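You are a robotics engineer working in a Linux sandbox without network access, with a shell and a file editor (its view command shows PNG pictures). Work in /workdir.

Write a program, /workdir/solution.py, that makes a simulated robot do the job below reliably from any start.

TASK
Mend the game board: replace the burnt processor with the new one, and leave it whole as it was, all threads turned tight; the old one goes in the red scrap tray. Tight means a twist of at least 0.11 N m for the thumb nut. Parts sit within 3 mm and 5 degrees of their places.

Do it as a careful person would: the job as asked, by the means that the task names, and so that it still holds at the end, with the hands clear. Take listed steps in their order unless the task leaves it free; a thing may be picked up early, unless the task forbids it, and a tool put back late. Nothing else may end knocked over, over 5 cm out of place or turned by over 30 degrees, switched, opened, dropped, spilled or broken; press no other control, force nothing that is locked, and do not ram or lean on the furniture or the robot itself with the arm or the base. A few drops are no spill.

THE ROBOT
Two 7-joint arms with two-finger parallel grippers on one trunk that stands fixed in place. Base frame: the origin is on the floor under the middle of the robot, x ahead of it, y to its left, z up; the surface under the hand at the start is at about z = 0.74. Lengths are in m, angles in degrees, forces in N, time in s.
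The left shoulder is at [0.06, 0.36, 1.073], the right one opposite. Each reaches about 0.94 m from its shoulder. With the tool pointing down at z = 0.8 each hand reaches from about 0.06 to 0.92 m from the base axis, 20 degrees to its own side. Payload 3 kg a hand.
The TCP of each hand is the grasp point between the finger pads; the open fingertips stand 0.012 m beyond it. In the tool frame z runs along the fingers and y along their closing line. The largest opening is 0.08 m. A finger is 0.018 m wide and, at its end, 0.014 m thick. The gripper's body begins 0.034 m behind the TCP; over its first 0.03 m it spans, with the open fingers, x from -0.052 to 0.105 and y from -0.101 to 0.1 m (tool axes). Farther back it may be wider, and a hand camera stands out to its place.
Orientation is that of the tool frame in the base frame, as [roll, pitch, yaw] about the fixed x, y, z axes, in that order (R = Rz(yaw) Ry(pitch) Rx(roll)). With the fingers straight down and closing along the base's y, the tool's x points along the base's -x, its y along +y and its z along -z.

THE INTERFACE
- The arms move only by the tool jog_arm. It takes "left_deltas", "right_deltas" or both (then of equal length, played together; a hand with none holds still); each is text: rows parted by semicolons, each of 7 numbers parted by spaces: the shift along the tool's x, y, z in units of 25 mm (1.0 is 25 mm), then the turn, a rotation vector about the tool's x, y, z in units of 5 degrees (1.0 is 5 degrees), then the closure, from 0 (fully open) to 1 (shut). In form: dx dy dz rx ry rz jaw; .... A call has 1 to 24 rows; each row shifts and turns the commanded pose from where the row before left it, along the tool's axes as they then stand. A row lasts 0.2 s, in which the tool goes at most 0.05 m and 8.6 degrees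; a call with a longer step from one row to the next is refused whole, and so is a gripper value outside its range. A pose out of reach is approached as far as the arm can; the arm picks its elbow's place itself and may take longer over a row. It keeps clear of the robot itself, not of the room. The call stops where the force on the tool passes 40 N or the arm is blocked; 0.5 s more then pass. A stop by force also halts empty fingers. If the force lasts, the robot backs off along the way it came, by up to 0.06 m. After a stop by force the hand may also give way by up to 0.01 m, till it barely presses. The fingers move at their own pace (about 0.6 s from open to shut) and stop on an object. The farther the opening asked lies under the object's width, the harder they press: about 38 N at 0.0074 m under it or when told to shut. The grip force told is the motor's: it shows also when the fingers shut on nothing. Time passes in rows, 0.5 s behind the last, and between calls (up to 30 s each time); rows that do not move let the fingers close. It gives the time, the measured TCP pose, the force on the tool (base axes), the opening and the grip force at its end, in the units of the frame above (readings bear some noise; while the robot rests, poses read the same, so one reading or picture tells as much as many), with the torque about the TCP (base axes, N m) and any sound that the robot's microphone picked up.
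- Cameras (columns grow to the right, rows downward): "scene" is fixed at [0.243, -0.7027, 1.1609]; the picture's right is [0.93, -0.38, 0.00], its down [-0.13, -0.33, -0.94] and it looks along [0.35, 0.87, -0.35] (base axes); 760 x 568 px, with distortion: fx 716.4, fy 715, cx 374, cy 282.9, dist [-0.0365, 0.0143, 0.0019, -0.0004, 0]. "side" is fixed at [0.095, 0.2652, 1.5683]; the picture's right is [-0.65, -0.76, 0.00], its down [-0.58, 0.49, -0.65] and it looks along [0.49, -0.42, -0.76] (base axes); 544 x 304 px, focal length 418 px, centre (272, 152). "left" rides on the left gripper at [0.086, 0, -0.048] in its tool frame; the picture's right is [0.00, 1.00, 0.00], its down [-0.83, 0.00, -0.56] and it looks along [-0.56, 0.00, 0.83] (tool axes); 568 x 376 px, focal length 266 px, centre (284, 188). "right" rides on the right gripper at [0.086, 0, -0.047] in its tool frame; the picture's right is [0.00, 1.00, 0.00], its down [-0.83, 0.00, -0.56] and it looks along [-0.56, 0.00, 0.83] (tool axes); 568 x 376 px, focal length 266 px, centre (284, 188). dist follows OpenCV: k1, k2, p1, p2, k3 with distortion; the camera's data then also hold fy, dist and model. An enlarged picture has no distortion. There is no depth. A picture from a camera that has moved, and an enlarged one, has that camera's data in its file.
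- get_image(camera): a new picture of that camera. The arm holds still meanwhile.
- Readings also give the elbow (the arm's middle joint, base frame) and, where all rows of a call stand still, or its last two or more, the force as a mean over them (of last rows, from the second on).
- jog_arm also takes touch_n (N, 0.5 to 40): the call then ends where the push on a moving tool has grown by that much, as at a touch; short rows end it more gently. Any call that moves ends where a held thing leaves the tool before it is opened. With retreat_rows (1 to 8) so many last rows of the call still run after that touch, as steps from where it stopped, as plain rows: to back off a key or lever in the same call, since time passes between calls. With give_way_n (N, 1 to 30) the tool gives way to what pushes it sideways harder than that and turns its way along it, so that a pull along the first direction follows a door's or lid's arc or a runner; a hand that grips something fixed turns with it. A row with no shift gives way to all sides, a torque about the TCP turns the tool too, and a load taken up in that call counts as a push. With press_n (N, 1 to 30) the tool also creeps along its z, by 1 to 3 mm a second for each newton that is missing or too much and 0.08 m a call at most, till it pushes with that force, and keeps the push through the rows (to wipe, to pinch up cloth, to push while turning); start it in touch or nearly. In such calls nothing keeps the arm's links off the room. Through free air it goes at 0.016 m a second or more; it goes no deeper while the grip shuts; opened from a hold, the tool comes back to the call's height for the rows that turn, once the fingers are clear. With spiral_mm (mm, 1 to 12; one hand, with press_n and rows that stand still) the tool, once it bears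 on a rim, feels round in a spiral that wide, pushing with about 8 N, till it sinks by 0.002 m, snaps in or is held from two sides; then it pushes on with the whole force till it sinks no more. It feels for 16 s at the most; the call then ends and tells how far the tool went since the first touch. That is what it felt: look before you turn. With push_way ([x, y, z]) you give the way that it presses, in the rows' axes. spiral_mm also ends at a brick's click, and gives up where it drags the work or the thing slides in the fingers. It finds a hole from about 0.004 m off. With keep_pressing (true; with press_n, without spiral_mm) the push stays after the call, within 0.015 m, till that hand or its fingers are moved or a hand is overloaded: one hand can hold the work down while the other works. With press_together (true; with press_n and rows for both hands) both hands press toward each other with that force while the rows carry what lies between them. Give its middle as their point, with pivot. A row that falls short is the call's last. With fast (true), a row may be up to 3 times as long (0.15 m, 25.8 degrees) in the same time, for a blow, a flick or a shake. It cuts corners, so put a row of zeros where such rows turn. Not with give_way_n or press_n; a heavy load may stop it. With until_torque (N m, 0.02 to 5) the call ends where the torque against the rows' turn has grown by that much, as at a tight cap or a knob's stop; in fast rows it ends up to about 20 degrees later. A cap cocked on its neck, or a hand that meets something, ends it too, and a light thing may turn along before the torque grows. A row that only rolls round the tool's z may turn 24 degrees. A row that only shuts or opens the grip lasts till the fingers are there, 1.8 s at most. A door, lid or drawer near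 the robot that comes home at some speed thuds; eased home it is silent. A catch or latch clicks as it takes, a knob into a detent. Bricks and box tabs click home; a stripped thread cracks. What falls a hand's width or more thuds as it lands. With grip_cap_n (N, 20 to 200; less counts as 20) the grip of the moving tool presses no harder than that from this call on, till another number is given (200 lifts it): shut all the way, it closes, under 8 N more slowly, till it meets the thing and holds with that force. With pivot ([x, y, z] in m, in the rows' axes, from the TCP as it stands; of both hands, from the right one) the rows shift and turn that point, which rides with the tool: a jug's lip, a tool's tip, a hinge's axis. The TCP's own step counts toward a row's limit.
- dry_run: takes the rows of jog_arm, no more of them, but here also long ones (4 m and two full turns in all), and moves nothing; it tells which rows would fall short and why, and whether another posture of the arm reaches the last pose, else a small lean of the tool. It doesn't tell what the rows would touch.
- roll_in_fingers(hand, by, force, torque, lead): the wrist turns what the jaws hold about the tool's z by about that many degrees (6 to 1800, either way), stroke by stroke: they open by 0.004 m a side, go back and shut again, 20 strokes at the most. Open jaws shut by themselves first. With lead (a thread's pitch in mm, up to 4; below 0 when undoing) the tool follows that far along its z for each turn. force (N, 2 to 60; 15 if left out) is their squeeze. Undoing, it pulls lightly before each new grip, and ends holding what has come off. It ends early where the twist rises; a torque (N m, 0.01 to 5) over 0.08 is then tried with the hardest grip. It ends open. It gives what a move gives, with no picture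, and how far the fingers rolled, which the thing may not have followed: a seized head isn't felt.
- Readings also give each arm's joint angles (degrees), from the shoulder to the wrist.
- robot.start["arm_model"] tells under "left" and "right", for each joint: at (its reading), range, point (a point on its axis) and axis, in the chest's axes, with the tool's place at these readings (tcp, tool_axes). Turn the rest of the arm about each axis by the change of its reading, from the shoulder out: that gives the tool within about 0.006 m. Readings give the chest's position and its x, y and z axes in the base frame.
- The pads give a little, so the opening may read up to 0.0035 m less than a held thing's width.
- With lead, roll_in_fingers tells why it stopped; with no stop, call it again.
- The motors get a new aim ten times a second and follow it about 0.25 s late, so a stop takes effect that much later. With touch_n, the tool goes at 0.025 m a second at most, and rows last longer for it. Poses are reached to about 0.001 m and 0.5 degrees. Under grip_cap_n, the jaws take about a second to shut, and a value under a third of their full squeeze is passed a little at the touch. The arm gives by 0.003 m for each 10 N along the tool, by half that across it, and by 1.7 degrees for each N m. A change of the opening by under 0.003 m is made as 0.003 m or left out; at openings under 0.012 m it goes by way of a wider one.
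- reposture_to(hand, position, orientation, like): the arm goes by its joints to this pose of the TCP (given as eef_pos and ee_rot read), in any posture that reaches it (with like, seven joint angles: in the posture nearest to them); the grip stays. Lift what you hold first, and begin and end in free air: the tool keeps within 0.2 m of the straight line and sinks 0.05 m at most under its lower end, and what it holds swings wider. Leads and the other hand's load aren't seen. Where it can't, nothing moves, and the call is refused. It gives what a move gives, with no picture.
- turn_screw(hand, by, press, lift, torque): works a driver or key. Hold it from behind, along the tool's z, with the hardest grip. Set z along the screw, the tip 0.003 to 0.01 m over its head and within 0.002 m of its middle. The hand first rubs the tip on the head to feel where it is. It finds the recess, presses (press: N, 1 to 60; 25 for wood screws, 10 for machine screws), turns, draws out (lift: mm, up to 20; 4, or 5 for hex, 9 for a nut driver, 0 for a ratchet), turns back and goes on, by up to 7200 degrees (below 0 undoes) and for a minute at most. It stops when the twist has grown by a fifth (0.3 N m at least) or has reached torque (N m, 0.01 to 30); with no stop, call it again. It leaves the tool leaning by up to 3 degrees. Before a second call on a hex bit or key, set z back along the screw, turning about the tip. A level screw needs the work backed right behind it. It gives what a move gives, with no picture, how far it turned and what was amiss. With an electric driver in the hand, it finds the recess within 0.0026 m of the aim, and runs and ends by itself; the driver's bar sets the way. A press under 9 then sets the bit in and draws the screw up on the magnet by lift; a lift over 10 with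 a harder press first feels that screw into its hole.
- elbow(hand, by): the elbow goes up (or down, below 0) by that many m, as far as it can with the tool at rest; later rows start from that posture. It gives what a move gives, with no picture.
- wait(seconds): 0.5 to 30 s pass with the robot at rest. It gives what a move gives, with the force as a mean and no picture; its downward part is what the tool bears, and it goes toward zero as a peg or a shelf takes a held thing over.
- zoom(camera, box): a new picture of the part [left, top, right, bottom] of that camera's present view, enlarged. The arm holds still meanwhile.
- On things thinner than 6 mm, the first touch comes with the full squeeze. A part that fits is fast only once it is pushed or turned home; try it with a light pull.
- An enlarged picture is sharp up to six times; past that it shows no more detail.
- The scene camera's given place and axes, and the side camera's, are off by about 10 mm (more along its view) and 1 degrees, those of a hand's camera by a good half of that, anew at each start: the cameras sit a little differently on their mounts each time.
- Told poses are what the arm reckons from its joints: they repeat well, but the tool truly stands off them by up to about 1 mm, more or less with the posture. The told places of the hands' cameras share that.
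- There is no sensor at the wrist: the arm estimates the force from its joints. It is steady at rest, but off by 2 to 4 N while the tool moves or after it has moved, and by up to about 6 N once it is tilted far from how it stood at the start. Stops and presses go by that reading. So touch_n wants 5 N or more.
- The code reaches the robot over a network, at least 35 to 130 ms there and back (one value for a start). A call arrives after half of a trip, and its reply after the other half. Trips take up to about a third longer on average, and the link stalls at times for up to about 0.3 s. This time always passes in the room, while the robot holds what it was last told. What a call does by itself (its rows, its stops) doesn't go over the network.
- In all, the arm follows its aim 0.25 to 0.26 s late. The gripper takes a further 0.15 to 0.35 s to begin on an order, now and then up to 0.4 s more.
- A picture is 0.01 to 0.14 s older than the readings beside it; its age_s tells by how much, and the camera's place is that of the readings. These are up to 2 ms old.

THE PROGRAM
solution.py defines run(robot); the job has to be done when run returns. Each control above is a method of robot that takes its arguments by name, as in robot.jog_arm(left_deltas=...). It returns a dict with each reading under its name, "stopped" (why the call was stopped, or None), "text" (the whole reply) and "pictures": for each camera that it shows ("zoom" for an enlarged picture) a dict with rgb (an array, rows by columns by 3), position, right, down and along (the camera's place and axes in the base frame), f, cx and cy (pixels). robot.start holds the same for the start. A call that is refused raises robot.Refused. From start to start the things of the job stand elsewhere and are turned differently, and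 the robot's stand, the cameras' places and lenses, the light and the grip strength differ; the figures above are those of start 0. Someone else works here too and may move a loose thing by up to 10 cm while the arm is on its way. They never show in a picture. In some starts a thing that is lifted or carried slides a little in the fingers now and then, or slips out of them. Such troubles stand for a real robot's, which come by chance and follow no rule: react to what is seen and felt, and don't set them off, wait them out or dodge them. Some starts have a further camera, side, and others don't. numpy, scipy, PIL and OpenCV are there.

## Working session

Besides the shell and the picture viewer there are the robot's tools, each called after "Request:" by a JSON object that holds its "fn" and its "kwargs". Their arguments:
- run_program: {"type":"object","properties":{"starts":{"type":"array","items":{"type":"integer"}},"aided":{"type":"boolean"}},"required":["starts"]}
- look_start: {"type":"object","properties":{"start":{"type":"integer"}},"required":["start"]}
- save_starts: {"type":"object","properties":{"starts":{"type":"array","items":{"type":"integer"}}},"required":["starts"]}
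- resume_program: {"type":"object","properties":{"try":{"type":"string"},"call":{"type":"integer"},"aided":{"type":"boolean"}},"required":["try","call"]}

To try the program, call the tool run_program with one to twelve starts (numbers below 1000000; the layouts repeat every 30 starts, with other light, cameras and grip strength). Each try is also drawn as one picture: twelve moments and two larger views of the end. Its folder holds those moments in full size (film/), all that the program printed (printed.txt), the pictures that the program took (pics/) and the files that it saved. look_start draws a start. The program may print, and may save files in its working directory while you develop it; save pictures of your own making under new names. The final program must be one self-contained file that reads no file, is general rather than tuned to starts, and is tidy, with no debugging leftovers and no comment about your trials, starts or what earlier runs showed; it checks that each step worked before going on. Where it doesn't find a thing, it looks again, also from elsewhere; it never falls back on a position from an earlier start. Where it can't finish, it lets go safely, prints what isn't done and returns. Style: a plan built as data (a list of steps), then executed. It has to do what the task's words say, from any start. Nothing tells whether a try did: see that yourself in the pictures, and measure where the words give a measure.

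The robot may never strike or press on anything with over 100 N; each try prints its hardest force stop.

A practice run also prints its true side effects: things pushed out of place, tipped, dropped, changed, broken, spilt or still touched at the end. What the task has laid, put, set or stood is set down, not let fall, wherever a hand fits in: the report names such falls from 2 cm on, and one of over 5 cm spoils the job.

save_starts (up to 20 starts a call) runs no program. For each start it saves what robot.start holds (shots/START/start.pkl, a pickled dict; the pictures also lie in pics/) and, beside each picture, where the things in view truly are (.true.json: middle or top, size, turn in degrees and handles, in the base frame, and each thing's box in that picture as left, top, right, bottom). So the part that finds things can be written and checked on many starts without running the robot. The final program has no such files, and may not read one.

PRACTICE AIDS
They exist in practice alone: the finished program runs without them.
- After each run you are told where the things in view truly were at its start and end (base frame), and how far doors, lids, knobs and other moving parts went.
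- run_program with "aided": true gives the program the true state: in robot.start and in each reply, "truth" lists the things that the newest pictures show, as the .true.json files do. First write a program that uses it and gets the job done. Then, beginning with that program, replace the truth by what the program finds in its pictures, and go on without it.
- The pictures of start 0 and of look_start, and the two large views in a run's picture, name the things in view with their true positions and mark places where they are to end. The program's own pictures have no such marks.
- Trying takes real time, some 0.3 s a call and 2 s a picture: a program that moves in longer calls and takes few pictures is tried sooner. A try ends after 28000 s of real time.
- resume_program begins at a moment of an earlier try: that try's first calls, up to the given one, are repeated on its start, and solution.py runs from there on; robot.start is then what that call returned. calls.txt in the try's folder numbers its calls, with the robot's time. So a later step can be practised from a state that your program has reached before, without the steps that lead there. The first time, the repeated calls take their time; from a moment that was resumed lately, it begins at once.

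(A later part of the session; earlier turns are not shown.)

```bash
cd /workdir; cat src/45_job.py src/50_plan.py; cat build.sh; cat dev/spy.py; cat dev/lg.sh; ls runs
```

```text
# --------------------------------------------------------------------------
# The job
# --------------------------------------------------------------------------

STROKE = 11 * ROLL_ROW
TIGHT_NM = 0.15
MEETING = np.array([0.45, 0.0, 0.98])   # where one hand passes a part to the other


class Job(Bench):
    def bring(self, name, place):
        """Get a part to its seat, the mat or the scrap tray, and see that it is there."""
        part = self.parts[name]
        if part.place == "spares" and part.pose is None:
            part.pose = self.tray("spares")
        for _ in range(8):
            arm = self.ready(self.arm_to_bring(part, place))
            self.locate(arm, part)
            if part.place == place:
                return
            if part.shape is NUT and part.place == "seat":
                self.unscrew(arm, part)
            else:
                self.pick(arm, part, place)
            if not self.suits(arm, part, part.hold, place):
                upside_down = part.shape is not NUT and tilt_of(part.hold) > 177
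                self.park(self.turn_over(arm, part) if upside_down else arm, part)
            elif place == "seat":
                self.mount(arm, part)
            else:
                return self.throw_out(arm, part)
        raise Trouble("the %s doesn't get there" % name)

    def goal(self, part, place):
        return self.tray("scrap") if place == "scrap" else self.board @ part.seat

    def arm_to_bring(self, part, place):
        start = self.board @ part.seat if part.place == "seat" else part.pose
        arm = self.arm_for(start) if place == "mat" else self.arm_for(start, self.goal(part, place))
        if part.place == place and self.active.distance(start) < REACH:
            return self.active
        return arm if arm.distance(start) < REACH else self.arm_for(start)

    def suits(self, arm, part, hold, place):
        """Whether this arm can bring the part there with this hold, without laying it down in between."""
        goal = self.goal(part, place)
        if place == "mat" or arm.distance(goal) > REACH and arm is not self.arm_for(goal):
            return False
        return place == "scrap" or (part.held_plainly(hold)
                                    and (part.shape is NUT or arm.can_face(goal @ np.linalg.inv(hold))))

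    # ---- taking

    def choose(self, arm, part, options):
        """The best of the (cost, hand pose, opening) options, with the room round the hand counted in."""
        behind = max(self.board[0, 3] + 0.11, options[0][1][0, 3] + 0.04)
        standing = np.concatenate([self.standing(part), BENCH_BOX, pose_at(behind, self.board[1, 3], TABLE_Z) @ LEAFLET_BOX])
        queue = [(option[0], False, number) for number, option in enumerate(options)]
        heapq.heapify(queue)
        while queue:
            cost, counted, number = heapq.heappop(queue)
            _, hand, opening = options[number]
            if counted and arm.reaches(hand):
                return hand, opening
            if not counted:
                way = [hand, hand @ pose_at(z=0.015), hand @ pose_at(z=0.03), raised(hand, 0.015), raised(hand, 0.04)]
                moving = np.concatenate([pose @ hand_boxes(part.width, opening) for pose in way])
                heapq.heappush(queue, (cost + crowding(moving, standing), True, number))
        raise Trouble("the hand can't get at the %s" % part.name)

    def plan_grasp(self, arm, part, place):
        if part.place == "seat":
            grasp = raised(part.pose, part.grip)
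            return grasp if arm.can_face(grasp) else grasp @ pose_at(yaw=180), part.opening
        options = []
        for cost, hand, opening in part.grasps():
            hold = between(hand, part.pose)
            cost += tilt_of(hand) / 60 + abs(arm.wrist_for(hand) - 20) / 1000
            cost += 0 if self.suits(arm, part, hold, place) else 1 + part.effort(hold)
            cost += sum(3 * math.exp(-np.linalg.norm(twist_of(between(hand, failed)) / slack(6, 6, 30, 30)))
                        for failed in part.failed)
            options.append((cost, hand, opening))
        return self.choose(arm, part, options)

    def pick(self, arm, part, place):
        """Grip a part that is free, and lift it clear."""
        if arm.distance(part.pose) > REACH + 0.02 and arm is not self.arm_for(part.pose):
            raise Trouble("the %s is out of this arm's reach" % part.name)
        grasp, opening = self.plan_grasp(arm, part, place)
        part.failed.append(grasp)
        way, near = grasp[:3, 2], grasp @ pose_at(z=0.03)
        arm.jaw = 1 - opening / 0.08
        arm.travel(arm.over(near))
        depth = way @ grasp[:3, 3]
        if tilt_of(grasp) < 1 or not arm.feel((near[2, 3], 5 * MM)):
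            arm.feel((depth + 4 * MM, 5 * MM), (depth, 2 * MM), way=way)
        if way @ arm.pose[:3, 3] > depth + 2.5 * MM:
            raise Trouble("the hand can't get down to the %s" % part.name)
        arm.settle(grasp)
        arm.shut()
        if not arm.holds(part):
            raise Trouble("the grip missed the %s" % part.name)
        self.lift(arm, part, pose_at(*between(arm.pose, grasp)[:3, 3] * (1, 0, 1)) @ between(grasp, part.pose))
        part.failed.clear()

    def lift(self, arm, part, hold):
        start, came_from = arm.pose[2, 3], part.place
        arm.take_load(part, hold)
        if came_from not in FLOORS and arm.feel((start + 6 * MM, 2 * MM), (arm.over(arm.aim)[2, 3], 5 * MM), touch=9):
            arm.feel((start, 2 * MM))
            on_stud = part.shape is NUT and apart(arm.pose @ hold, self.board @ part.seat) < 3 * MM
            arm.unload("seat" if on_stud else "loose")
            raise Trouble("the %s doesn't come free" % part.name)
        arm.rise()

    def turn_over(self, giver, part):
        """Pass a part that is held upside down to the other hand, which takes it from the other side."""
        taker = next(arm for arm in self.arms if arm is not giver)
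        self.active, taker.jaw = None, 1 - (part.opening + 6 * MM) / 0.08
        facing = {}
        for arm, yaw in ((giver, -90 * giver.sign), (taker, 0)):
            arm.travel(pose_at(*MEETING + (0, 0.2 * arm.sign, 0), yaw))
            facing[arm] = pose_of(MEETING, (-math.pi / 2 * arm.sign, 0, 0)) @ pose_at(yaw=yaw)
        giver.move(facing[giver] @ pose_at(z=0.03))
        grasp = facing[taker].copy()
        grasp[:3, 3] = part.shape.middle(giver.pose @ part.hold) + grasp[:3, 2] * (part.grip - part.shape.height / 2)
        taker.move(grasp @ pose_at(z=0.06))
        depth = grasp[:3, 2] @ grasp[:3, 3]
        if taker.feel((depth, 4 * MM), way=grasp[:3, 2]):
            raise Trouble("the hands can't meet round the %s" % part.name)
        taker.settle(grasp)
        taker.shut()
        if not taker.holds(part):
            raise Trouble("the grip missed the %s" % part.name)
        giver.unload("loose")
        taker.take_load(part, pose_at(0, 0, -part.grip, 90 * round(yaw_of(between(taker.pose, part.pose)) / 90)))
        giver.open(part.opening + 6 * MM)
        return self.use(taker)

    # ---- putting

    def release(self, arm, part, place):
        arm.unload(place)
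        arm.open(part.opening)
        arm.rise()

    def set_down(self, arm, part, spot, place, lean=0.0):
        """Lower the part in the hand until it stands on the spot, and let go."""
        options = []
        for turn in range(-180, 180, 30):
            hand = spot @ pose_at(yaw=turn - yaw_of(part.hold)) @ pitched(lean)
            options.append((abs(turn) / 180, at_height(hand, FLOORS[place] + arm.hang(hand)), part.opening))
        hand, _ = self.choose(arm, part, options)
        arm.travel(raised(hand, 0.02))
        arm.feel((hand[2, 3] + 8 * MM, 4 * MM), (hand[2, 3] - 2.5 * MM, 2 * MM))
        self.release(arm, part, place if tilt_of(arm.pose @ part.hold) < 8 else "loose")

    def park(self, arm, part):
        lean, _ = part.way_down(part.hold)
        lean = lean if abs(lean) > 3 else 0.0
        self.set_down(arm, part, self.free_spot(part, 0.12 if abs(lean) > 10 else 0.07), "mat", lean)

    def see_scrap_tray(self, arm):
        for _ in range(3):
            tray = self.trays["scrap"]
            arm.travel(arm.within_reach(pose_at(*tray[:2, 3], CLEAR_Z + 0.02)))
            if not self.spot_tray(arm.look(), "scrap", tray[:2, 3], 0.13):
                del self.trays["scrap"]
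                break
            if apart(tray, self.trays["scrap"]) < 10 * MM:
                return self.trays["scrap"]
        raise Trouble("the scrap tray isn't where it was seen")

    def throw_out(self, arm, part):
        self.set_down(arm, part, self.see_scrap_tray(arm), "scrap")
        self.locate(arm, part)
        part.place = "loose"
        x, y, z = apply(np.linalg.inv(self.see_scrap_tray(arm)), part.shape.middle(part.pose))
        if max(abs(x), abs(y)) > 0.04 or z > 0.025:
            raise Trouble("the %s isn't in the scrap tray" % part.name)
        part.place = "scrap"

    def check_hold(self, arm, view, part):
        """Measure how the part sits in the fingers."""
        expected = arm.pose @ part.hold
        close = arm.zoom(view, apply(expected, part.shape.points))
        pose, share = fit(part.shape, expected, [close], slack(0.6, 0.4, 0.4, 1), (1.2, 0.8, 0.5, 0.4))
        for x, z in ((0, 0), (-3, 0), (3, 0), (0, -3), (-3, -3), (3, -3), (0, -6)):
            start = arm.pose @ pose_at(x * MM, 0, z * MM) @ part.hold
            slid, better = fit(part.shape, start, [close], slack(4, 4, 8, 2), (4, 3, 2, 1.4, 1, 0.7, 0.5, 0.4))
            if better > share + 0.15:
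                pose, share = slid, better - 0.14
        hold = between(arm.pose, pose)
        if share < 0.45 or tilt_of(hold) > 3 or part.shape is NUT and math.hypot(*hold[:2, 3]) > 1.2 * MM:
            raise Trouble("the %s has shifted in the fingers" % part.name)
        part.hold = pose_at(*hold[:3, 3], 0 if part.shape is NUT else yaw_of(hold))

    def line_up(self, arm, part):
        """Bring the part in the hand just over its place.  Returns the hand's pose for it seated."""
        for _ in range(4):
            before = self.board @ part.seat
            hover = at_height(before, STUD_TOP + 5 * MM) @ np.linalg.inv(part.hold)
            if part.shape is NUT:
                hover = arm.with_wrist(hover, 30)
            if apart(arm.pose, hover) < 0.01:
                arm.move(hover, arm.swing(hover))
            else:
                arm.travel(hover)
            view = arm.look()
            if not self.track_board(view):
                self.see_board(arm)
            elif apart(before, self.board @ part.seat) < 4 * MM:
                self.check_hold(arm, view, part)
                seat = self.board @ part.seat
                if part.shape is NUT:
                    seat = pose_at(*seat[:3, 3], yaw_of(arm.aim))
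                return seat @ np.linalg.inv(part.hold)
        raise Trouble("the board can't be made out")

    def insert(self, arm, part, entry, depth):
        """Lower the part onto its place, which begins entry above the seat, until it is depth above it."""
        for attempt in range(3):
            goal = self.line_up(arm, part)
            seated = goal[2, 3]
            arm.settle(raised(goal, entry + 2.5 * MM))
            arm.feel((seated + max(depth, entry - 4 * MM), 1.2 * MM), (seated + depth + 3 * MM, 4 * MM),
                     (seated + depth - 1.5 * MM, 1.5 * MM))
            if arm.pose[2, 3] > seated + depth + 1.5 * MM and attempt:
                arm.play([arm.row()] * 3, press_n=8, spiral_mm=3)
            if arm.pose[2, 3] < seated + depth + 1.5 * MM:
                return
            arm.feel((STUD_TOP + 5 * MM - part.hold[2, 3], 3 * MM), touch=12)
        raise Trouble("the %s doesn't go into its place" % part.name)

    def mount(self, arm, part):
        entry = 4.5 * MM if part.shape is PROCESSOR else STUD_TOP - TABLE_Z - part.seat[2, 3]
        self.insert(arm, part, entry, THREAD if part.shape is NUT else 0.0)
        if part.shape is not NUT:
            return self.release(arm, part, "seat")
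        arm.unload("seat")
        room = arm.wrist_for(arm.aim) - WRIST[0] if arm.sign > 0 else WRIST[1] - arm.wrist_for(arm.aim)
        self.stroke(arm, part, -min(room, STROKE), back=0)

    # ---- threads

    def rise_of(self, nut):
        """How far a nut stood above its seat when it was last seen on its stud."""
        if nut.place != "seat":
            raise Trouble("the %s isn't on its thread" % nut.name)
        return between(self.board @ nut.seat, nut.pose)[2, 3]

    def straddle(self, arm, nut, rise, way):
        """Put the open fingers round a nut, the wrist wound up for strokes that way (1 undoes)."""
        place = raised(self.board @ nut.seat, nut.grip + max(0.0, rise))
        place = arm.with_wrist(place, 72 if way * arm.sign < 0 else 72 - STROKE)
        arm.jaw = 1 - nut.opening / 0.08
        arm.travel(raised(place, 0.02))
        if arm.feel((place[2, 3], 4 * MM)) and arm.pose[2, 3] > place[2, 3] + 2 * MM:
            raise Trouble("the hand can't get down to the %s" % nut.name)
        arm.settle(place)

    def stroke(self, arm, nut, degrees, back=None):
        """Grip, turn, let go and turn back."""
        wide = 1 - nut.opening / 0.08
        rows = [arm.row(jaw=1.0), *arm.roll_rows(degrees, jaw=1.0), arm.row(jaw=wide)]
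        if arm.play(rows + arm.roll_rows(-degrees if back is None else back, jaw=wide), grip_cap_n=GRIP_N):
            raise Trouble("the hand was stopped while turning the %s" % nut.name)

    def unscrew(self, arm, nut):
        """Turn the nut off its stud and lift it clear."""
        for _ in range(5):
            rise = self.rise_of(nut)
            strokes = min(4, round((THREAD - 0.4 * MM - rise) / PITCH * 360 / STROKE))
            self.straddle(arm, nut, rise, 1)
            if strokes < 2:
                break
            for _ in range(strokes):
                self.stroke(arm, nut, STROKE)
            self.locate(arm, nut)
        else:
            raise Trouble("the %s doesn't turn" % nut.name)
        reply = self.robot.roll_in_fingers(hand=arm.side, by=-900, lead=-PITCH / MM, force=20)
        arm.read(reply)
        arm.aim, arm.jaw, nut.place = arm.pose, 1 - nut.opening / 0.08, "loose"
        if "come off" not in reply["text"]:
            raise Trouble("the %s doesn't come off" % nut.name)
        arm.shut()
        self.lift(arm, nut, pose_at(z=-nut.grip))

    def screw_on(self, name):
        """Set a nut on its stud and turn it until it is tight."""
        nut, before = self.parts[name], math.inf
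        self.bring(name, "seat")
        for _ in range(6):
            arm, rise = self.active, self.rise_of(nut)
            turning = 0.5 * MM < rise < before - 0.3 * MM
            if not turning and rise > 2 * MM:
                break
            self.straddle(arm, nut, rise - MM, -1)
            if turning:
                for _ in range(min(4, math.ceil(rise / PITCH * 360 / STROKE))):
                    self.stroke(arm, nut, -STROKE)
            elif self.twist_home(arm, nut):
                return
            before = rise
            self.locate(arm, nut)
        nut.place = "loose"
        raise Trouble("the %s doesn't come tight" % name)

    def twist_home(self, arm, nut):
        """Turn the nut slowly until it has twice in a row resisted with more than the twist needed."""
        start, resisted = arm.aim, 0
        for _ in range(5):
            arm.shut()
            stopped = arm.play(arm.roll_rows(-160, 8), until_torque=TIGHT_NM)
            resisted = resisted + 1 if stopped and "torque" in stopped else 0
            arm.open(nut.opening)
            if resisted == 2:
                return True
            arm.move(start, arm.swing(start))
        return False

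    # ---- leaving off

    def withdraw(self):
        for arm in self.arms:
            if arm.load:
                arm.feel((TABLE_Z, 4 * MM))
                self.release(arm, arm.load, "loose")
            self.rest(arm)

    def recover(self):
        """Get to a safe state: the hands up, and nothing in them."""
        for arm in sorted(self.arms, key=lambda arm: arm.load is not None):
            if arm.load is None and arm.jaw == 1:
                arm.open(min(0.08, arm.width + 0.012))
            arm.feel((arm.over(arm.pose)[2, 3], 4 * MM), touch=15)
            if arm.load:
                self.park(self.use(arm), arm.load)


# --------------------------------------------------------------------------
# The plan
# --------------------------------------------------------------------------

PLAN = [
    ("find the board", Job.find_board),
    ("find room on the mat", Job.map_mat),
    ("take off the first nut", Job.bring, "first nut", "mat"),
    ("take off the second nut", Job.bring, "second nut", "mat"),
    ("take off the fan guard", Job.bring, "fan guard", "mat"),
    ("take off the fan", Job.bring, "fan", "mat"),
    ("take off the heat sink", Job.bring, "heat sink", "mat"),
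    ("put the burnt processor in the scrap tray", Job.bring, "burnt processor", "scrap"),
    ("put in the new processor", Job.bring, "new processor", "seat"),
    ("put on the heat sink", Job.bring, "heat sink", "seat"),
    ("put on the fan", Job.bring, "fan", "seat"),
    ("put on the fan guard", Job.bring, "fan guard", "seat"),
    ("screw the first nut tight", Job.screw_on, "first nut"),
    ("screw the second nut tight", Job.screw_on, "second nut"),
    ("take the hands away", Job.withdraw),
]
ATTEMPTS = 8


def attempt(job, action, *arguments):
    """Run one action.  Tells whether it worked."""
    try:
        action(job, *arguments)
        return True
    except (Trouble, job.robot.Refused) as trouble:
        print("  trouble:", trouble)
        return False


def carry_out(job, action, *arguments):
    """Try a step until it works, going back to a safe state after each failure."""
    for _ in range(ATTEMPTS):
        if attempt(job, action, *arguments):
            return True
        if not any(attempt(job, Job.recover) for _ in range(3)):
            break
    return False


def run(robot):
    job = Job(robot)
    for number, (_, action, *arguments) in enumerate(PLAN):
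        if not carry_out(job, action, *arguments):
            attempt(job, Job.withdraw)
            print("Not done:", "; ".join(step[0] for step in PLAN[number:]))
            return
    print("The board is mended.")
#!/bin/sh
# build.sh [dev]
cd /workdir
if [ "$1" = dev ]; then cat src/*.py dev/spy.py $2 > solution.py; else cat src/*.py > solution.py; fi
python3 -m py_compile solution.py && wc -l solution.py


# ======================= development logging (not part of the final program)
import pickle as _pk, time as _tm, traceback as _tb
_L = open("log.txt", "w")
_S = dict(t=0.0, n=0, truth=None, views=[], depth=0)
def _log(*a):
    print("%6.1f %4d " % (_S["t"], _S["n"]) + "  " * _S["depth"] + " ".join(str(x) for x in a), file=_L, flush=True)
def _p(pose):
    if pose is None: return "None"
    return "(%.1f %.1f %.1f y%.1f t%.1f)" % (*(pose[:3, 3] * 1e3), yaw_of(pose), tilt_of(pose))
def _fmt(x):
    if isinstance(x, np.ndarray) and x.shape == (4, 4): return _p(x)
    if isinstance(x, Part): return "<%s %s>" % (x.name, x.place)
    if isinstance(x, Arm): return x.side
    if isinstance(x, View): return "view%d" % x.number
    if isinstance(x, Shape): return [k for k, v in globals().items() if v is x][0]
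    if isinstance(x, (float, np.floating)): return "%.4f" % x
    if isinstance(x, (list, tuple)): return "[" + " ".join(_fmt(v) for v in x[:3]) + "]"
    if isinstance(x, np.ndarray): return np.array2string(x, precision=3, suppress_small=True, threshold=8).replace("\n", "")
    return str(x)
class _Robot:
    def __init__(s, robot):
        s.robot, s.start, s.Refused = robot, robot.start, robot.Refused
        s.truth(robot.start)
    def truth(s, r):
        tr = r.get("truth")
        if not tr: return
        _S["truth"] = tr
        things = tr["things"] if isinstance(tr, dict) else tr
        seen = _S.setdefault("seen", {})
        k = {}
        for t in things:
            if "centre" not in t or "yaw" not in t: continue
            k[t["name"]] = k.get(t["name"], 0) + 1
            key = t["name"] + str(k[t["name"]])
            val = "%s yaw %.0f tilt %s" % ([round(v * 1e3) for v in t["centre"]], t["yaw"] + 90, t.get("tilt"))
            if seen.get(key) != val:
                seen[key] = val; _log("      TRUTH", key, val)
    def __getattr__(s, name):
        def call(**kw):
            _S["n"] += 1
            r = getattr(s.robot, name)(**kw)
            _S["t"] = r.get("time", _S["t"])
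            side = "left" if "left_deltas" in kw or kw.get("hand") == "left" else "right"
            if name in ("get_image", "zoom"):
                s.truth(r)
            elif name == "dry_run":
                _log("  . dry", r["text"][:150])
            else:
                rows = kw.get(side + "_deltas", "")
                opts = {k: v for k, v in kw.items() if not k.endswith("deltas")}
                _log("  . %s %s n%d %s -> %s w%.1f g%.0f F%s M%.2f j7 %.0f %s" % (name[:4], side[0], rows.count(";") + 1, opts or "",
                     np.round(np.array(r[side + "_eef_pos"]) * 1e3, 1).tolist(), r[side + "_width"] * 1e3, r[side + "_grasp_force"],
                     np.round(r[side + "_ft_force"], 1).tolist(), r[side + "_moment"][2], r[side + "_joint angles"][6], "STOP " + r["stopped"] if r["stopped"] else ""))
                extra = [l for l in r["text"].split("\n") if l and not l.startswith(("left_", "right_", "time", "chest"))]
                if extra and (name != "jog_arm" or "sound" in r["text"].lower() or "reach" in r["text"] or "press_n" in kw or "heard" in r["text"]): _log("    text:", " | ".join(extra)[:400])
            return r
        return call
_vi = View.__init__
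def _view_init(self, picture, tcp, offset, mount):
    _vi(self, picture, tcp, offset, mount)
    self.number = _S["n"]
    _S["views"].append(dict(n=_S["n"], told=self.told, mount=mount, f=self.f, centre=self.centre, truth=_S["truth"], tcp=np.array(tcp)))
View.__init__ = _view_init
def _wrap(owner, name, quiet=False):
    f = getattr(owner, name) if owner else globals()[name]
    def g(*a, **k):
        args = " ".join(_fmt(x) for x in (a[1:] if owner else a))
        if not quiet: _log(name, args)
        _S["depth"] += 1; t0 = _tm.process_time()
        try:
            r = f(*a, **k)
        except Exception as e:
            _S["depth"] -= 1; _log("!!", name, type(e).__name__, e); raise
        _S["depth"] -= 1
        if quiet: _log(name, args[:90], "=>", _fmt(r), "cpu%.1f" % (_tm.process_time() - t0))
        elif r is not None: _log(name, "=>", _fmt(r))
        if name == "check_hold": _log("hold", _p(a[-1].hold), twist_of(a[-1].hold)[3:].round(3))
        if name == "locate": _log("located", _fmt(a[2]), _p(a[2].pose))
        if name in ("pick", "turn_over"): _log("hold", _p(a[2].hold))
        if name == "map_mat": _log("free", len(a[0].free[0]))
        if name == "track_board": _log("board", _p(a[0].board))
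        if name == "calibrate": _log("board", _p(a[0].board), "mount", (twist_of(a[1].mount) * ([1e3] * 3 + [57.3] * 3)).round(2))
        if name == "settle": _log("settled", ((a[0].pose - a[1])[:3, 3] * 1e3).round(2), "yaw %.2f tilt %.2f" % (wrapped(yaw_of(a[0].pose) - yaw_of(a[1])), tilt_of(a[0].pose)))
        return r
    if owner: setattr(owner, name, g)
    else: globals()[name] = g
    return f, g
_swap = {}
for _c in (Bench, Job):
  for _n, _f in list(vars(_c).items()):
    if callable(_f) and not _n.startswith("_") and _n not in ("survey", "use", "arm_for", "ready", "leads", "others", "standing", "goal", "suits", "tray", "arm_to_bring"):
        _a, _b = _wrap(_c, _n, _n in ("choose", "rise_of", "free_spot")); _swap[_a] = _b
PLAN = [(s[0], _swap.get(s[1], s[1]), *s[2:]) for s in PLAN]
for _n in ("settle", "feel"): _wrap(Arm, _n)
for _n in ("find", "tray_kind", "guesses", "agreed"): _wrap(None, _n, True)
_fit = fit
def fit(shape, pose, views, *a, **k):
    r = _fit(shape, pose, views, *a, **k)
    import sys
    if sys._getframe(1).f_code.co_name not in ("find", "<listcomp>", "evidence", "guesses", "agreed"):
        _log("fit", _fmt(shape), _fmt(views), _p(pose), "=>", _p(r[0]), "%.2f" % r[1])
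    return r
_run = run
def run(robot):
    try:
        _run(_Robot(robot))
        print("sim time %.0f, calls %d" % (_S["t"], _S["n"]))
    except Exception:
        _log(_tb.format_exc()); print(_tb.format_exc()[-600:])
    finally:
        _pk.dump(_S["views"], open("views.pkl", "wb"))
#!/bin/sh
# lg.sh run from_time to_time [width] : compact log
awk -v a=$2 -v b=$3 '$1+0>=a && $1+0<=b' /workdir/runs/$1/log.txt | grep -v "TRUTH \(game\|yellow\|orange\|pink\|red\|teal\|brown\|large\|button\)\|fit BOARD\|track_board\|find BOARD\|see_board\| feel \| settle \|rise_of\|   text: " | sed 's/   */  /g; s/the commanded pose.*//; s/{.touch_n.: /{t/; s/{.grip_cap_n.: 28}/cap/; s/jog_ //; s/\[0\.0.*\]$//; s/ M-*0\.[0-9]*//' | cut -c1-${4:-150}
003_start0
004_start0
005_start0
006_start0
006_start30
006_start60
006_start90
007_start0
008_start0
009_start0
010_start0
011_start0
011_start1
011_start11
011_start2
011_start4
011_start7
012_start0
012_start2
012_start3
013_start3
014_start0
014_start1
014_start10
014_start11
014_start12
014_start2
014_start3
014_start4
014_start5
014_start6
014_start7
014_start8
015_start13
015_start14
015_start15
015_start16
015_start17
015_start18
015_start19
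015_start20
015_start21
015_start22
015_start23
015_start24
016_start0
017_start0
018_start10
018_start18
018_start19
018_start22
018_start25
018_start27
```

```bash
cd /workdir; grep -n "burnt" runs/018_start25/log.txt | head -80
```

```text
8:   0.0    0       TRUTH burnt processor1 [471, -112, 761] yaw 58 tilt 0
521: 369.1  202 bring burnt processor scrap
558: 396.5  226   locate left <burnt processor seat>
559: 396.5  226     see_seated left <burnt processor seat>
569: 400.8  229       examine left view229 <burnt processor seat> (469.9 -110.4 757.7 y57.6 t0.0) [0.002 0.002 0.001 0.017 0.017 0.035]
573: 400.8  230   located <burnt processor seat> (469.6 -110.4 757.7 y57.6 t0.0)
574: 400.8  230   pick left <burnt processor seat> scrap
575: 400.8  230     plan_grasp left <burnt processor seat> scrap
591: 415.0  240   !! pick Trouble the grip missed the burnt processor
592: 415.0  240 !! bring Trouble the grip missed the burnt processor
600: 420.0  242 bring burnt processor scrap
601: 420.0  242   locate left <burnt processor seat>
602: 420.0  242     see_seated left <burnt processor seat>
607: 424.1  246               TRUTH burnt processor1 [471, -112, 761] yaw 59 tilt 0
614: 424.1  246       examine left view246 <burnt processor seat> (470.2 -110.4 757.8 y57.6 t0.0) [0.002 0.002 0.001 0.017 0.017 0.035]
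618: 424.1  247   located <burnt processor seat> (469.8 -110.3 757.8 y58.6 t0.0)
619: 424.1  247   pick left <burnt processor seat> scrap
620: 424.1  247     plan_grasp left <burnt processor seat> scrap
633: 435.9  254   !! pick Trouble the grip missed the burnt processor
634: 435.9  254 !! bring Trouble the grip missed the burnt processor
642: 440.8  256 bring burnt processor scrap
643: 440.8  256   locate left <burnt processor seat>
644: 440.8  256     see_seated left <burnt processor seat>
656: 444.6  260       examine left view260 <burnt processor seat> (470.7 -111.1 757.5 y57.6 t0.0) [0.002 0.002 0.001 0.017 0.017 0.035]
660: 444.6  261   located <burnt processor seat> (470.2 -111.1 757.5 y58.4 t0.0)
661: 444.6  261   pick left <burnt processor seat> scrap
662: 444.6  261     plan_grasp left <burnt processor seat> scrap
675: 456.1  268   !! pick Trouble the grip missed the burnt processor
676: 456.1  268 !! bring Trouble the grip missed the burnt processor
684: 460.9  270 bring burnt processor scrap
685: 460.9  270   locate left <burnt processor seat>
686: 460.9  270     see_seated left <burnt processor seat>
692: 464.8  274               TRUTH burnt processor1 [472, -112, 761] yaw 57 tilt 0
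699: 464.8  274       examine left view274 <burnt processor seat> (471.5 -111.5 757.6 y57.6 t0.0) [0.002 0.002 0.001 0.017 0.017 0.035]
703: 464.8  275   located <burnt processor seat> (471.4 -111.2 757.6 y57.3 t0.0)
704: 464.8  275   pick left <burnt processor seat> scrap
705: 464.8  275     plan_grasp left <burnt processor seat> scrap
715: 474.8  279   !! pick Trouble the grip missed the burnt processor
716: 474.8  279 !! bring Trouble the grip missed the burnt processor
724: 479.7  281 bring burnt processor scrap
725: 479.7  281   locate left <burnt processor seat>
726: 479.7  281     see_seated left <burnt processor seat>
732: 483.8  285               TRUTH burnt processor1 [473, -113, 761] yaw 58 tilt 0
739: 483.8  285       examine left view285 <burnt processor seat> (472.2 -112.0 757.6 y57.5 t0.0) [0.002 0.002 0.001 0.017 0.017 0.035]
743: 483.8  286   located <burnt processor seat> (471.7 -111.6 757.6 y57.6 t0.0)
744: 483.8  286   pick left <burnt processor seat> scrap
745: 483.8  286     plan_grasp left <burnt processor seat> scrap
757: 494.3  292     lift left <burnt processor seat> (0.0 0.0 -15.5 y-180.0 t0.0)
760: 495.3  293       !! feel Trouble the burnt processor slipped out of the hand
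761: 495.3  293     !! lift Trouble the burnt processor slipped out of the hand
762: 495.3  293   !! pick Trouble the burnt processor slipped out of the hand
763: 495.3  293 !! bring Trouble the burnt processor slipped out of the hand
771: 501.0  295 bring burnt processor scrap
772: 501.0  295   locate left <burnt processor loose>
773: 501.0  295     trace left <burnt processor loose>
779: 505.1  299               TRUTH burnt processor1 [474, -114, 761] yaw 58 tilt 0
790: 509.9  304       inspect left <burnt processor loose> (472.1 -112.5 760.2 y57.2 t2.0)
802: 527.0  316   located <burnt processor seat> (473.4 -112.3 757.0 y57.4 t1.3)
803: 527.0  316   pick left <burnt processor seat> scrap
804: 527.0  316     plan_grasp left <burnt processor seat> scrap
817: 537.5  321     lift left <burnt processor seat> (-0.5 -0.4 -15.0 y-180.0 t0.0)
822: 541.3  322   throw_out left <burnt processor hand>
828: 550.2  327             TRUTH burnt processor1 [613, 242, 834] yaw 180 tilt 2
834: 552.0  330             TRUTH burnt processor1 [604, 230, 834] yaw 180 tilt 2
839: 552.0  330     set_down left <burnt processor hand> (600.9 230.6 740.0 y-6.2 t0.0) scrap
840: 552.0  330       choose left <burnt processor hand> [[1.0000 (600.9 230.6 759.0 y-6.2 t0.0) 0.0400] [0.8333 (600.9 => [(600.9 230.6 759.0 y-156.2 t0.0) 0.0400] cpu0.0
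846: 558.2  333       release left <burnt processor hand> scrap
849: 560.6  335     locate left <burnt processor scrap>
850: 560.6  335       see_standing left <burnt processor scrap>
854: 564.6  339               TRUTH burnt processor1 [604, 229, 748] yaw 24 tilt 0
855: 564.6  339         spot left view339 <burnt processor scrap> 0.7440
857: 564.6  339           examine left view339 <burnt processor scrap> (603.4 230.3 744.0 y23.5 t0.0) [0.02  0.02  0.001 0.005 0.005 0.349]
862: 564.6  340     located <burnt processor scrap> (602.9 230.5 744.8 y23.9 t0.0)
```

```bash
cd /workdir; sed -n 556,665p runs/018_start25/log.txt | grep -v "fit BOARD\|find BOARD" | cut -c1-200; echo ......; sed -n 745,822p runs/018_start25/log.txt | grep  "jog_\|settled" | cut -c1-200
```

```text
 396.5  226   board (469.7 -110.6 740.0 y57.8 t0.0) mount [-7.64 -3.78 -5.48  0.02 -0.44 -0.11]
 396.5  226   locate left <burnt processor seat>
 396.5  226     see_seated left <burnt processor seat>
 396.5  226       see_board left
 400.0  227           . jog_ l n13  -> [469.8, -110.2, 873.9] w80.0 g0 F[0.4, -0.7, 2.2] M0.13 j7 78 
 400.8  228           . jog_ l n1  -> [470.1, -110.1, 874.3] w80.0 g0 F[0.7, -1.1, 2.3] M0.12 j7 78 
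 400.8  229         track_board view229
 400.8  229         track_board => True
 400.8  229         board (469.9 -110.4 740.7 y57.6 t0.0)
 400.8  229       see_board => view229
 400.8  229       examine left view229 <burnt processor seat> (469.9 -110.4 757.7 y57.6 t0.0) [0.002 0.002 0.001 0.017 0.017 0.035]
 400.8  230         fit PROCESSOR [view230] (469.9 -110.4 757.7 y57.6 t0.0) => (469.6 -110.4 758.2 y57.6 t0.8) 0.88
 400.8  230       examine => (469.6 -110.4 758.2 y57.6 t0.8)
 400.8  230     see_seated => True
 400.8  230   located <burnt processor seat> (469.6 -110.4 757.7 y57.6 t0.0)
 400.8  230   pick left <burnt processor seat> scrap
 400.8  230     plan_grasp left <burnt processor seat> scrap
 400.8  230     plan_grasp => [(469.6 -110.4 773.5 y-122.4 t0.0) 0.0400]
 403.8  231       . jog_ l n9  -> [471.0, -110.2, 838.4] w40.0 g0 F[0.8, -0.9, 1.8] M-0.04 j7 -51 
 403.8  231     feel [0.7775 0.0050] [0.7735 0.0020]
 407.2  232         . jog_ l n14 {'touch_n': 6} -> [470.4, -109.9, 773.3] w40.0 g0 F[0.1, 0.7, 0.9] M-0.03 j7 -49 
 407.2  232     feel => False
 407.2  232     settle (469.6 -110.4 773.5 y-122.4 t0.0)
 408.0  233         . jog_ l n1  -> [470.2, -109.7, 772.4] w40.0 g0 F[0.5, 0.4, 1.8] M-0.02 j7 -49 
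 408.9  234         . jog_ l n1  -> [470.5, -109.8, 773.7] w40.0 g0 F[-0.2, 0.3, 1.4] M0.01 j7 -49 
 409.7  235         . jog_ l n1  -> [470.2, -110.7, 773.5] w40.0 g0 F[-0.5, 0.4, 1.9] M0.00 j7 -49 
 410.5  236         . jog_ l n1  -> [470.3, -110.6, 773.6] w40.0 g0 F[-0.5, 0.5, 2.0] M0.00 j7 -49 
 411.3  237         . jog_ l n1  -> [470.3, -110.6, 773.6] w40.0 g0 F[-0.5, 0.5, 2.0] M0.00 j7 -49 
 412.1  238         . jog_ l n1  -> [469.1, -110.2, 772.6] w40.0 g0 F[-0.1, 0.2, 2.1] M0.00 j7 -48 
 413.0  239         . jog_ l n1  -> [469.2, -110.2, 773.9] w40.0 g0 F[0.4, 0.8, 2.0] M0.00 j7 -48 
 413.0  239     settled [-0.43  0.19  0.43] yaw -0.07 tilt 0.30
 415.0  240       . jog_ l n1 {'grip_cap_n': 28} -> [469.1, -110.3, 773.9] w0.0 g7 F[-0.1, 1.1, 4.7] M0.11 j7 -48 
 415.0  240   !! pick Trouble the grip missed the burnt processor
 415.0  240 !! bring Trouble the grip missed the burnt processor
 415.0  240 recover 
 416.2  241     . jog_ l n1  -> [469.1, -110.3, 773.9] w12.0 g0 F[0.5, 0.2, 2.3] M0.15 j7 -48 
 416.2  241   feel [0.8391 0.0040]
 420.0  242       . jog_ l n16 {'touch_n': 15} -> [469.7, -109.8, 839.1] w12.0 g0 F[0.2, -1.7, 1.4] M-0.02 j7 -52 
 420.0  242   feel => False
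 420.0  242   feel [1.0013 0.0040]
 420.0  242   feel => False
 420.0  242 bring burnt processor scrap
 420.0  242   locate left <burnt processor seat>
 420.0  242     see_seated left <burnt processor seat>
 420.0  242       see_board left
 421.0  243           . jog_ l n2  -> [469.1, -111.0, 875.9] w12.0 g0 F[-1.5, 0.2, 3.1] M0.07 j7 -53 
 423.3  244           . jog_ l n8  -> [471.1, -110.0, 875.4] w12.0 g0 F[-1.1, -0.1, 1.6] M-0.12 j7 78 
 424.1  245           . jog_ l n1  -> [471.2, -109.9, 875.4] w12.0 g0 F[-1.2, -0.2, 1.6] M-0.13 j7 78 
 424.1  246               TRUTH burnt processor1 [471, -112, 761] yaw 59 tilt 0
 424.1  246         track_board view246
 424.1  246         track_board => True
 424.1  246         board (470.2 -110.4 740.8 y57.6 t0.0)
 424.1  246       see_board => view246
 424.1  246       examine left view246 <burnt processor seat> (470.2 -110.4 757.8 y57.6 t0.0) [0.002 0.002 0.001 0.017 0.017 0.035]
 424.1  247         fit PROCESSOR [view247] (470.2 -110.4 757.8 y57.6 t0.0) => (469.8 -110.3 758.2 y58.6 t0.7) 0.90
 424.1  247       examine => (469.8 -110.3 758.2 y58.6 t0.7)
 424.1  247     see_seated => True
 424.1  247   located <burnt processor seat> (469.8 -110.3 757.8 y58.6 t0.0)
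 424.1  247   pick left <burnt processor seat> scrap
 424.1  247     plan_grasp left <burnt processor seat> scrap
 424.1  247     plan_grasp => [(469.8 -110.3 773.6 y-121.4 t0.0) 0.0400]
 426.9  248       . jog_ l n8  -> [470.4, -110.5, 838.5] w40.0 g0 F[-0.8, -1.4, 2.3] M0.29 j7 -51 
 426.9  248     feel [0.7776 0.0050] [0.7736 0.0020]
 430.4  249         . jog_ l n14 {'touch_n': 6} -> [470.8, -110.0, 773.6] w40.0 g0 F[0.6, -0.5, 5.2] M-0.08 j7 -47 
 430.4  249     feel => False
 430.4  249     settle (469.8 -110.3 773.6 y-121.4 t0.0)
 431.2  250         . jog_ l n1  -> [470.8, -110.3, 772.7] w40.0 g0 F[0.0, -1.1, 5.5] M-0.09 j7 -47 
 432.0  251         . jog_ l n1  -> [470.9, -110.0, 773.9] w40.0 g0 F[-0.5, -1.2, 5.3] M-0.04 j7 -47 
 432.8  252         . jog_ l n1  -> [469.9, -109.6, 773.6] w40.0 g0 F[-0.1, -0.9, 4.8] M-0.02 j7 -47 
 433.7  253         . jog_ l n1  -> [469.4, -110.3, 773.8] w40.0 g0 F[-0.4, -0.6, 4.3] M0.10 j7 -47 
 433.7  253     settled [-0.38  0.04  0.24] yaw 0.00 tilt 0.28
 435.9  254       . jog_ l n1 {'grip_cap_n': 28} -> [470.3, -110.2, 773.8] w0.0 g31 F[-1.2, -1.3, 6.6] M0.09 j7 -47 
 435.9  254   !! pick Trouble the grip missed the burnt processor
 435.9  254 !! bring Trouble the grip missed the burnt processor
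 435.9  254 recover 
 436.9  255     . jog_ l n1  -> [470.3, -110.1, 773.8] w12.0 g0 F[-0.3, -2.1, 2.9] M-0.03 j7 -47 
 436.9  255   feel [0.8391 0.0040]
 440.8  256       . jog_ l n16 {'touch_n': 15} -> [469.5, -110.4, 838.6] w12.0 g0 F[-0.9, -0.7, 3.7] M-0.08 j7 -50 
 440.8  256   feel => False
 440.8  256   feel [1.0013 0.0040]
 440.8  256   feel => False
 440.8  256 bring burnt processor scrap
 440.8  256   locate left <burnt processor seat>
 440.8  256     see_seated left <burnt processor seat>
 440.8  256       see_board left
 441.8  257           . jog_ l n2  -> [469.3, -110.5, 875.1] w12.0 g0 F[0.1, -1.8, 0.9] M0.01 j7 -52 
 443.8  258           . jog_ l n7  -> [471.2, -110.4, 875.2] w12.0 g0 F[-0.7, -0.6, 2.3] M0.03 j7 78 
 444.6  259           . jog_ l n1  -> [471.2, -110.2, 875.1] w12.0 g0 F[-0.5, -0.7, 2.3] M0.03 j7 78 
 444.6  260               TRUTH game board1 [488, -123, 776] yaw 58 tilt 0
 444.6  260         track_board view260
 444.6  260         track_board => True
 444.6  260         board (470.7 -111.1 740.5 y57.6 t0.0)
 444.6  260       see_board => view260
 444.6  260       examine left view260 <burnt processor seat> (470.7 -111.1 757.5 y57.6 t0.0) [0.002 0.002 0.001 0.017 0.017 0.035]
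 444.6  261         fit PROCESSOR [view261] (470.7 -111.1 757.5 y57.6 t0.0) => (470.2 -111.1 758.0 y58.4 t0.8) 0.89
 444.6  261       examine => (470.2 -111.1 758.0 y58.4 t0.8)
 444.6  261     see_seated => True
 444.6  261   located <burnt processor seat> (470.2 -111.1 757.5 y58.4 t0.0)
 444.6  261   pick left <burnt processor seat> scrap
 444.6  261     plan_grasp left <burnt processor seat> scrap
 444.6  261     plan_grasp => [(470.2 -111.1 773.3 y-121.6 t0.0) 0.0400]
 447.5  262       . jog_ l n8  -> [470.9, -110.3, 838.8] w40.0 g0 F[-1.9, -0.4, 2.0] M0.02 j7 -50 
 447.5  262     feel [0.7773 0.0050] [0.7733 0.0020]
......
 486.8  287       . jog_ l n9  -> [471.6, -111.4, 839.1] w40.0 g0 F[-1.3, -0.2, 2.6] M0.12 j7 -52 
 490.2  288         . jog_ l n14 {'touch_n': 6} -> [471.6, -111.7, 773.9] w40.0 g0 F[-1.3, 0.0, 1.6] M-0.02 j7 -49 
 491.1  289         . jog_ l n1  -> [471.9, -111.7, 774.2] w40.0 g0 F[-1.3, -0.1, 1.5] M-0.02 j7 -49 
 491.9  290         . jog_ l n1  -> [471.8, -111.7, 774.2] w40.0 g0 F[-1.3, -0.1, 1.6] M-0.02 j7 -49 
 492.7  291         . jog_ l n1  -> [471.7, -111.6, 773.0] w40.0 g0 F[-1.0, -0.5, 1.5] M0.00 j7 -49 
 492.7  291     settled [-0.02  0.03 -0.38] yaw -0.26 tilt 0.32
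 494.3  292       . jog_ l n1 {'grip_cap_n': 28} -> [471.7, -111.6, 773.1] w26.8 g26 F[-0.9, -0.5, 1.4] M0.00 j7 -49 
 495.3  293           . jog_ l n16 {'touch_n': 9} -> [467.3, -110.4, 776.3] w13.0 g7 F[-9.5, 5.6, 5.1] M0.10 j7 -49 STOP stopped in row 2 (left hand): the held thing left the tool; the commanded pose 
 497.2  294     . jog_ l n1  -> [465.7, -110.5, 776.9] w25.0 g0 F[0.0, -1.5, 1.4] M0.13 j7 -49 
 501.0  295       . jog_ l n16 {'touch_n': 15} -> [470.2, -111.8, 837.1] w25.0 g0 F[0.9, -0.2, 0.8] M-0.16 j7 -51 
 502.0  296           . jog_ l n2  -> [467.0, -110.1, 875.2] w25.0 g0 F[1.1, 1.3, 1.2] M-0.20 j7 -54 
 504.3  297           . jog_ l n8  -> [471.1, -111.9, 875.6] w25.0 g0 F[0.4, -0.3, 1.1] M-0.01 j7 77 
 505.1  298           . jog_ l n1  -> [471.9, -111.9, 875.6] w25.0 g0 F[0.0, -0.1, 1.7] M0.00 j7 77 
 506.8  300         . jog_ l n3  -> [472.1, -111.9, 950.4] w25.0 g0 F[0.0, -2.7, 1.5] M0.04 j7 75 
 509.0  301         . jog_ l n8  -> [429.4, -96.7, 949.8] w25.0 g0 F[-0.6, -0.7, 0.8] M-0.04 j7 38 
 509.9  302         . jog_ l n1  -> [429.3, -96.8, 949.8] w25.0 g0 F[-0.8, -0.6, 0.8] M-0.05 j7 38 
 517.9  305           . jog_ l n6  -> [471.5, -112.6, 859.1] w25.0 g0 F[-0.6, -1.5, 3.1] M-0.04 j7 68 
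 518.7  306           . jog_ l n1  -> [471.6, -112.6, 859.4] w25.0 g0 F[-0.5, -1.6, 3.1] M-0.05 j7 68 
 522.0  309           . jog_ l n7  -> [471.5, -112.5, 859.2] w25.0 g0 F[-1.6, -1.7, 1.5] M0.01 j7 -41 
 522.9  310           . jog_ l n1  -> [471.4, -112.5, 859.2] w25.0 g0 F[-1.6, -1.7, 1.5] M0.01 j7 -41 
 526.2  313           . jog_ l n7  -> [471.7, -112.3, 858.7] w25.0 g0 F[-2.5, -1.0, 3.1] M0.14 j7 -151 
 527.0  314           . jog_ l n1  -> [471.8, -112.3, 858.8] w25.0 g0 F[-2.3, -1.0, 3.1] M0.14 j7 -150 
 530.7  317       . jog_ l n6  -> [472.0, -111.8, 839.1] w40.0 g0 F[0.9, 0.1, 2.7] M0.06 j7 -51 
 533.0  318         . jog_ l n7 {'touch_n': 6} -> [473.0, -112.3, 802.7] w40.0 g0 F[-1.9, 0.1, 5.6] M-0.05 j7 -50 
 535.0  319         . jog_ l n7 {'touch_n': 6} -> [473.2, -112.7, 773.1] w40.0 g0 F[-1.3, -0.1, 3.0] M0.13 j7 -49 
 535.9  320         . jog_ l n1  -> [473.5, -112.4, 772.3] w40.0 g0 F[-1.1, 0.0, 3.3] M0.11 j7 -49 
 535.9  320     settled [ 0.09 -0.14 -0.46] yaw -0.52 tilt 1.40
 537.5  321       . jog_ l n1 {'grip_cap_n': 28} -> [472.9, -112.5, 772.0] w27.0 g25 F[-3.8, 2.3, 3.0] M0.17 j7 -49 
 541.3  322           . jog_ l n16 {'touch_n': 9} -> [473.0, -112.1, 843.7] w27.0 g25 F[0.6, 0.9, 1.4] M-0.04 j7 -52 
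```

```bash
cd /workdir; for r in runs/015_start* runs/018_start* runs/012* runs/013*; do echo $r; awk '/(pick|take|grip).*<?(burnt)/ {f=1} f&&/grip_cap/ {print prev; print; f=0} /jog_/ {prev=$0}' $r/log.txt | head -2 | cut -c1-170; done 2>/dev/null; ls runs/018_start25 runs/018_start25/film; ls runs/018_start25/pics | tail -40
```

```text
runs/015_start13
 354.3  219           . jog_ l n1  -> [569.6, 11.8, 773.2] w39.5 g0 F[-2.2, -1.7, 1.4] M0.11 j7 13 
 355.9  220         . jog_ l n1 {'grip_cap_n': 28} -> [569.7, 11.8, 773.3] w27.0 g28 F[-2.1, -1.7, 1.5] M0.10 j7 13 
runs/015_start14
 399.7  229           . jog_ l n1  -> [553.3, 34.9, 773.2] w39.5 g0 F[0.9, 0.1, -1.0] M0.08 j7 2 
 401.1  230         . jog_ l n1 {'grip_cap_n': 28} -> [553.2, 35.0, 773.2] w26.8 g26 F[0.0, 0.6, -1.3] M0.10 j7 2 
runs/015_start15
 344.1  225           . jog_ l n1  -> [725.5, 103.4, 773.3] w39.6 g0 F[0.9, 0.2, -3.0] M0.11 j7 33 
 345.7  226         . jog_ l n1 {'grip_cap_n': 28} -> [725.9, 103.1, 773.0] w27.0 g24 F[0.3, 1.0, -1.8] M0.02 j7 33 
runs/015_start16
 343.9  218           . jog_ l n1  -> [544.6, 135.9, 773.1] w40.6 g0 F[0.0, -0.5, -0.5] M-0.23 j7 51 
 345.3  219         . jog_ l n1 {'grip_cap_n': 28} -> [544.5, 135.9, 773.1] w26.9 g26 F[-0.2, -0.7, -0.6] M-0.02 j7 51 
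runs/015_start17
 389.3  234           . jog_ l n1  -> [610.2, -34.7, 773.8] w39.9 g0 F[-0.5, -0.6, 1.6] M0.03 j7 -3 
 391.0  235         . jog_ l n1 {'grip_cap_n': 28} -> [610.1, -34.8, 773.7] w27.1 g25 F[1.0, -0.5, 1.5] M-0.10 j7 -3 
runs/015_start18
 339.5  212           . jog_ l n1  -> [592.6, 54.7, 773.0] w39.6 g0 F[-0.9, 1.6, 0.4] M0.10 j7 69 
 341.1  213         . jog_ l n1 {'grip_cap_n': 28} -> [592.7, 54.5, 772.3] w27.1 g24 F[-1.7, 0.7, 0.5] M0.09 j7 69 
runs/015_start19
runs/015_start20
 410.7  252             . jog_ r n1  -> [699.2, -78.4, 773.0] w40.9 g0 F[-0.6, -0.7, 0.0] M0.02 j7 64 
 412.4  253           . jog_ r n1 {'grip_cap_n': 28} -> [699.0, -78.8, 773.0] w27.1 g25 F[-0.5, -1.9, 0.0] M-0.01 j7 64 
runs/015_start21
 384.8  249           . jog_ l n1  -> [456.1, -136.0, 772.6] w40.0 g0 F[-0.4, 2.5, -0.4] M0.01 j7 56 
 386.4  250         . jog_ l n1 {'grip_cap_n': 28} -> [456.4, -135.8, 772.7] w27.0 g25 F[0.6, 1.4, 0.3] M-0.01 j7 56 
runs/015_start22
 403.7  242           . jog_ l n1  -> [591.8, -71.8, 772.6] w39.9 g0 F[-0.7, -0.6, -0.9] M0.09 j7 35 
 405.1  243         . jog_ l n1 {'grip_cap_n': 28} -> [591.8, -71.7, 772.7] w26.9 g26 F[-0.1, -0.4, -0.8] M0.05 j7 36 
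runs/015_start23
 346.8  201           . jog_ l n1  -> [662.7, 124.0, 772.6] w39.6 g0 F[0.6, -0.7, -0.6] M0.17 j7 21 
 348.2  202         . jog_ l n1 {'grip_cap_n': 28} -> [662.7, 124.0, 772.6] w26.9 g26 F[0.9, -0.9, -0.7] M0.18 j7 21 
runs/015_start24
 400.5  254           . jog_ l n1  -> [659.3, -88.7, 773.5] w40.0 g0 F[1.6, 1.1, 0.5] M0.09 j7 24 
 401.9  255         . jog_ l n1 {'grip_cap_n': 28} -> [659.4, -88.8, 774.0] w27.0 g26 F[1.0, 0.7, 1.1] M0.02 j7 24 
runs/018_start10
 354.1  219         . jog_ l n1  -> [512.2, 67.1, 772.6] w40.3 g0 F[2.7, 0.6, -0.1] M-0.05 j7 -29 
 355.8  220       . jog_ l n1 {'grip_cap_n': 28} -> [512.4, 66.5, 772.6] w27.0 g24 F[1.8, 0.0, 0.3] M-0.17 j7 -29 
runs/018_start18
 352.6  216         . jog_ l n1  -> [592.5, 54.4, 772.7] w39.6 g0 F[-0.2, 1.5, -0.3] M-0.12 j7 66 
 354.2  217       . jog_ l n1 {'grip_cap_n': 28} -> [592.4, 54.4, 772.3] w26.8 g29 F[-0.6, 1.2, -0.5] M-0.16 j7 66 
runs/018_start19
 401.7  233         . jog_ l n1  -> [654.0, -61.0, 773.1] w40.0 g0 F[-1.2, 1.5, 0.2] M-0.01 j7 63 
 403.1  234       . jog_ l n1 {'grip_cap_n': 28} -> [653.6, -60.9, 772.5] w27.2 g26 F[-0.7, 1.6, -0.4] M-0.03 j7 63 
runs/018_start22
 388.1  236         . jog_ l n1  -> [591.3, -72.1, 772.3] w39.9 g0 F[0.1, 0.7, 1.1] M0.02 j7 36 
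 389.6  237       . jog_ l n1 {'grip_cap_n': 28} -> [591.2, -72.2, 772.4] w27.0 g24 F[0.1, 0.8, 1.2] M-0.01 j7 36 
runs/018_start25
 413.0  239         . jog_ l n1  -> [469.2, -110.2, 773.9] w40.0 g0 F[0.4, 0.8, 2.0] M0.00 j7 -48 
 415.0  240       . jog_ l n1 {'grip_cap_n': 28} -> [469.1, -110.3, 773.9] w0.0 g7 F[-0.1, 1.1, 4.7] M0.11 j7 -48 
runs/018_start27
 364.7  216         . jog_ l n1  -> [644.6, 123.3, 773.2] w40.0 g0 F[-1.6, -1.0, 0.7] M-0.09 j7 67 
 366.1  217       . jog_ l n1 {'grip_cap_n': 28} -> [644.6, 122.9, 772.5] w26.9 g25 F[-0.1, -1.4, 0.9] M-0.06 j7 67 
runs/012_start0
runs/012_start2
 345.2  217           . jog_ l n1  -> [505.8, 129.3, 773.3] w39.5 g0 F[1.3, -0.3, 0.0] M0.06 j7 47 
 346.6  218         . jog_ l n1 {'grip_cap_n': 28} -> [505.8, 129.3, 773.3] w27.0 g24 F[1.3, -0.4, 0.1] M0.06 j7 47 
runs/012_start3
 363.1  217           . jog_ l n2  -> [693.4, 95.7, 773.1] w39.6 g0 F[-1.5, 0.9, 0.7] M0.08 j7 2 
 364.4  218         . jog_ l n1 {'grip_cap_n': 28} -> [693.3, 95.3, 773.2] w26.8 g28 F[-0.9, 0.0, -0.6] M0.08 j7 2 
runs/013_start3
runs/018_start25:
calls.txt
film
film.png
log.txt
pics
printed.txt
solution.py
views.pkl

runs/018_start25/film:
00_0s.png
01_36s.png
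02_74s.png
03_133s.png
04_191s.png
05_288s.png
06_355s.png
07_493s.png
08_677s.png
09_835s.png
10_980s.png
11_1105s.png
608_right.json
608_right.png
609_zoom.json
609_zoom.png
618_right.json
618_right.png
619_zoom.json
619_zoom.png
627_right.json
627_right.png
628_zoom.json
628_zoom.png
639_right.json
639_right.png
640_zoom.json
640_zoom.png
653_right.json
653_right.png
654_zoom.json
654_zoom.png
674_right.json
674_right.png
675_zoom.json
675_zoom.png
686_right.json
686_right.png
687_zoom.json
687_zoom.png
695_right.json
695_right.png
696_zoom.json
696_zoom.png
710_right.json
710_right.png
711_zoom.json
711_zoom.png
723_right.json
723_right.png
724_zoom.json
724_zoom.png
```

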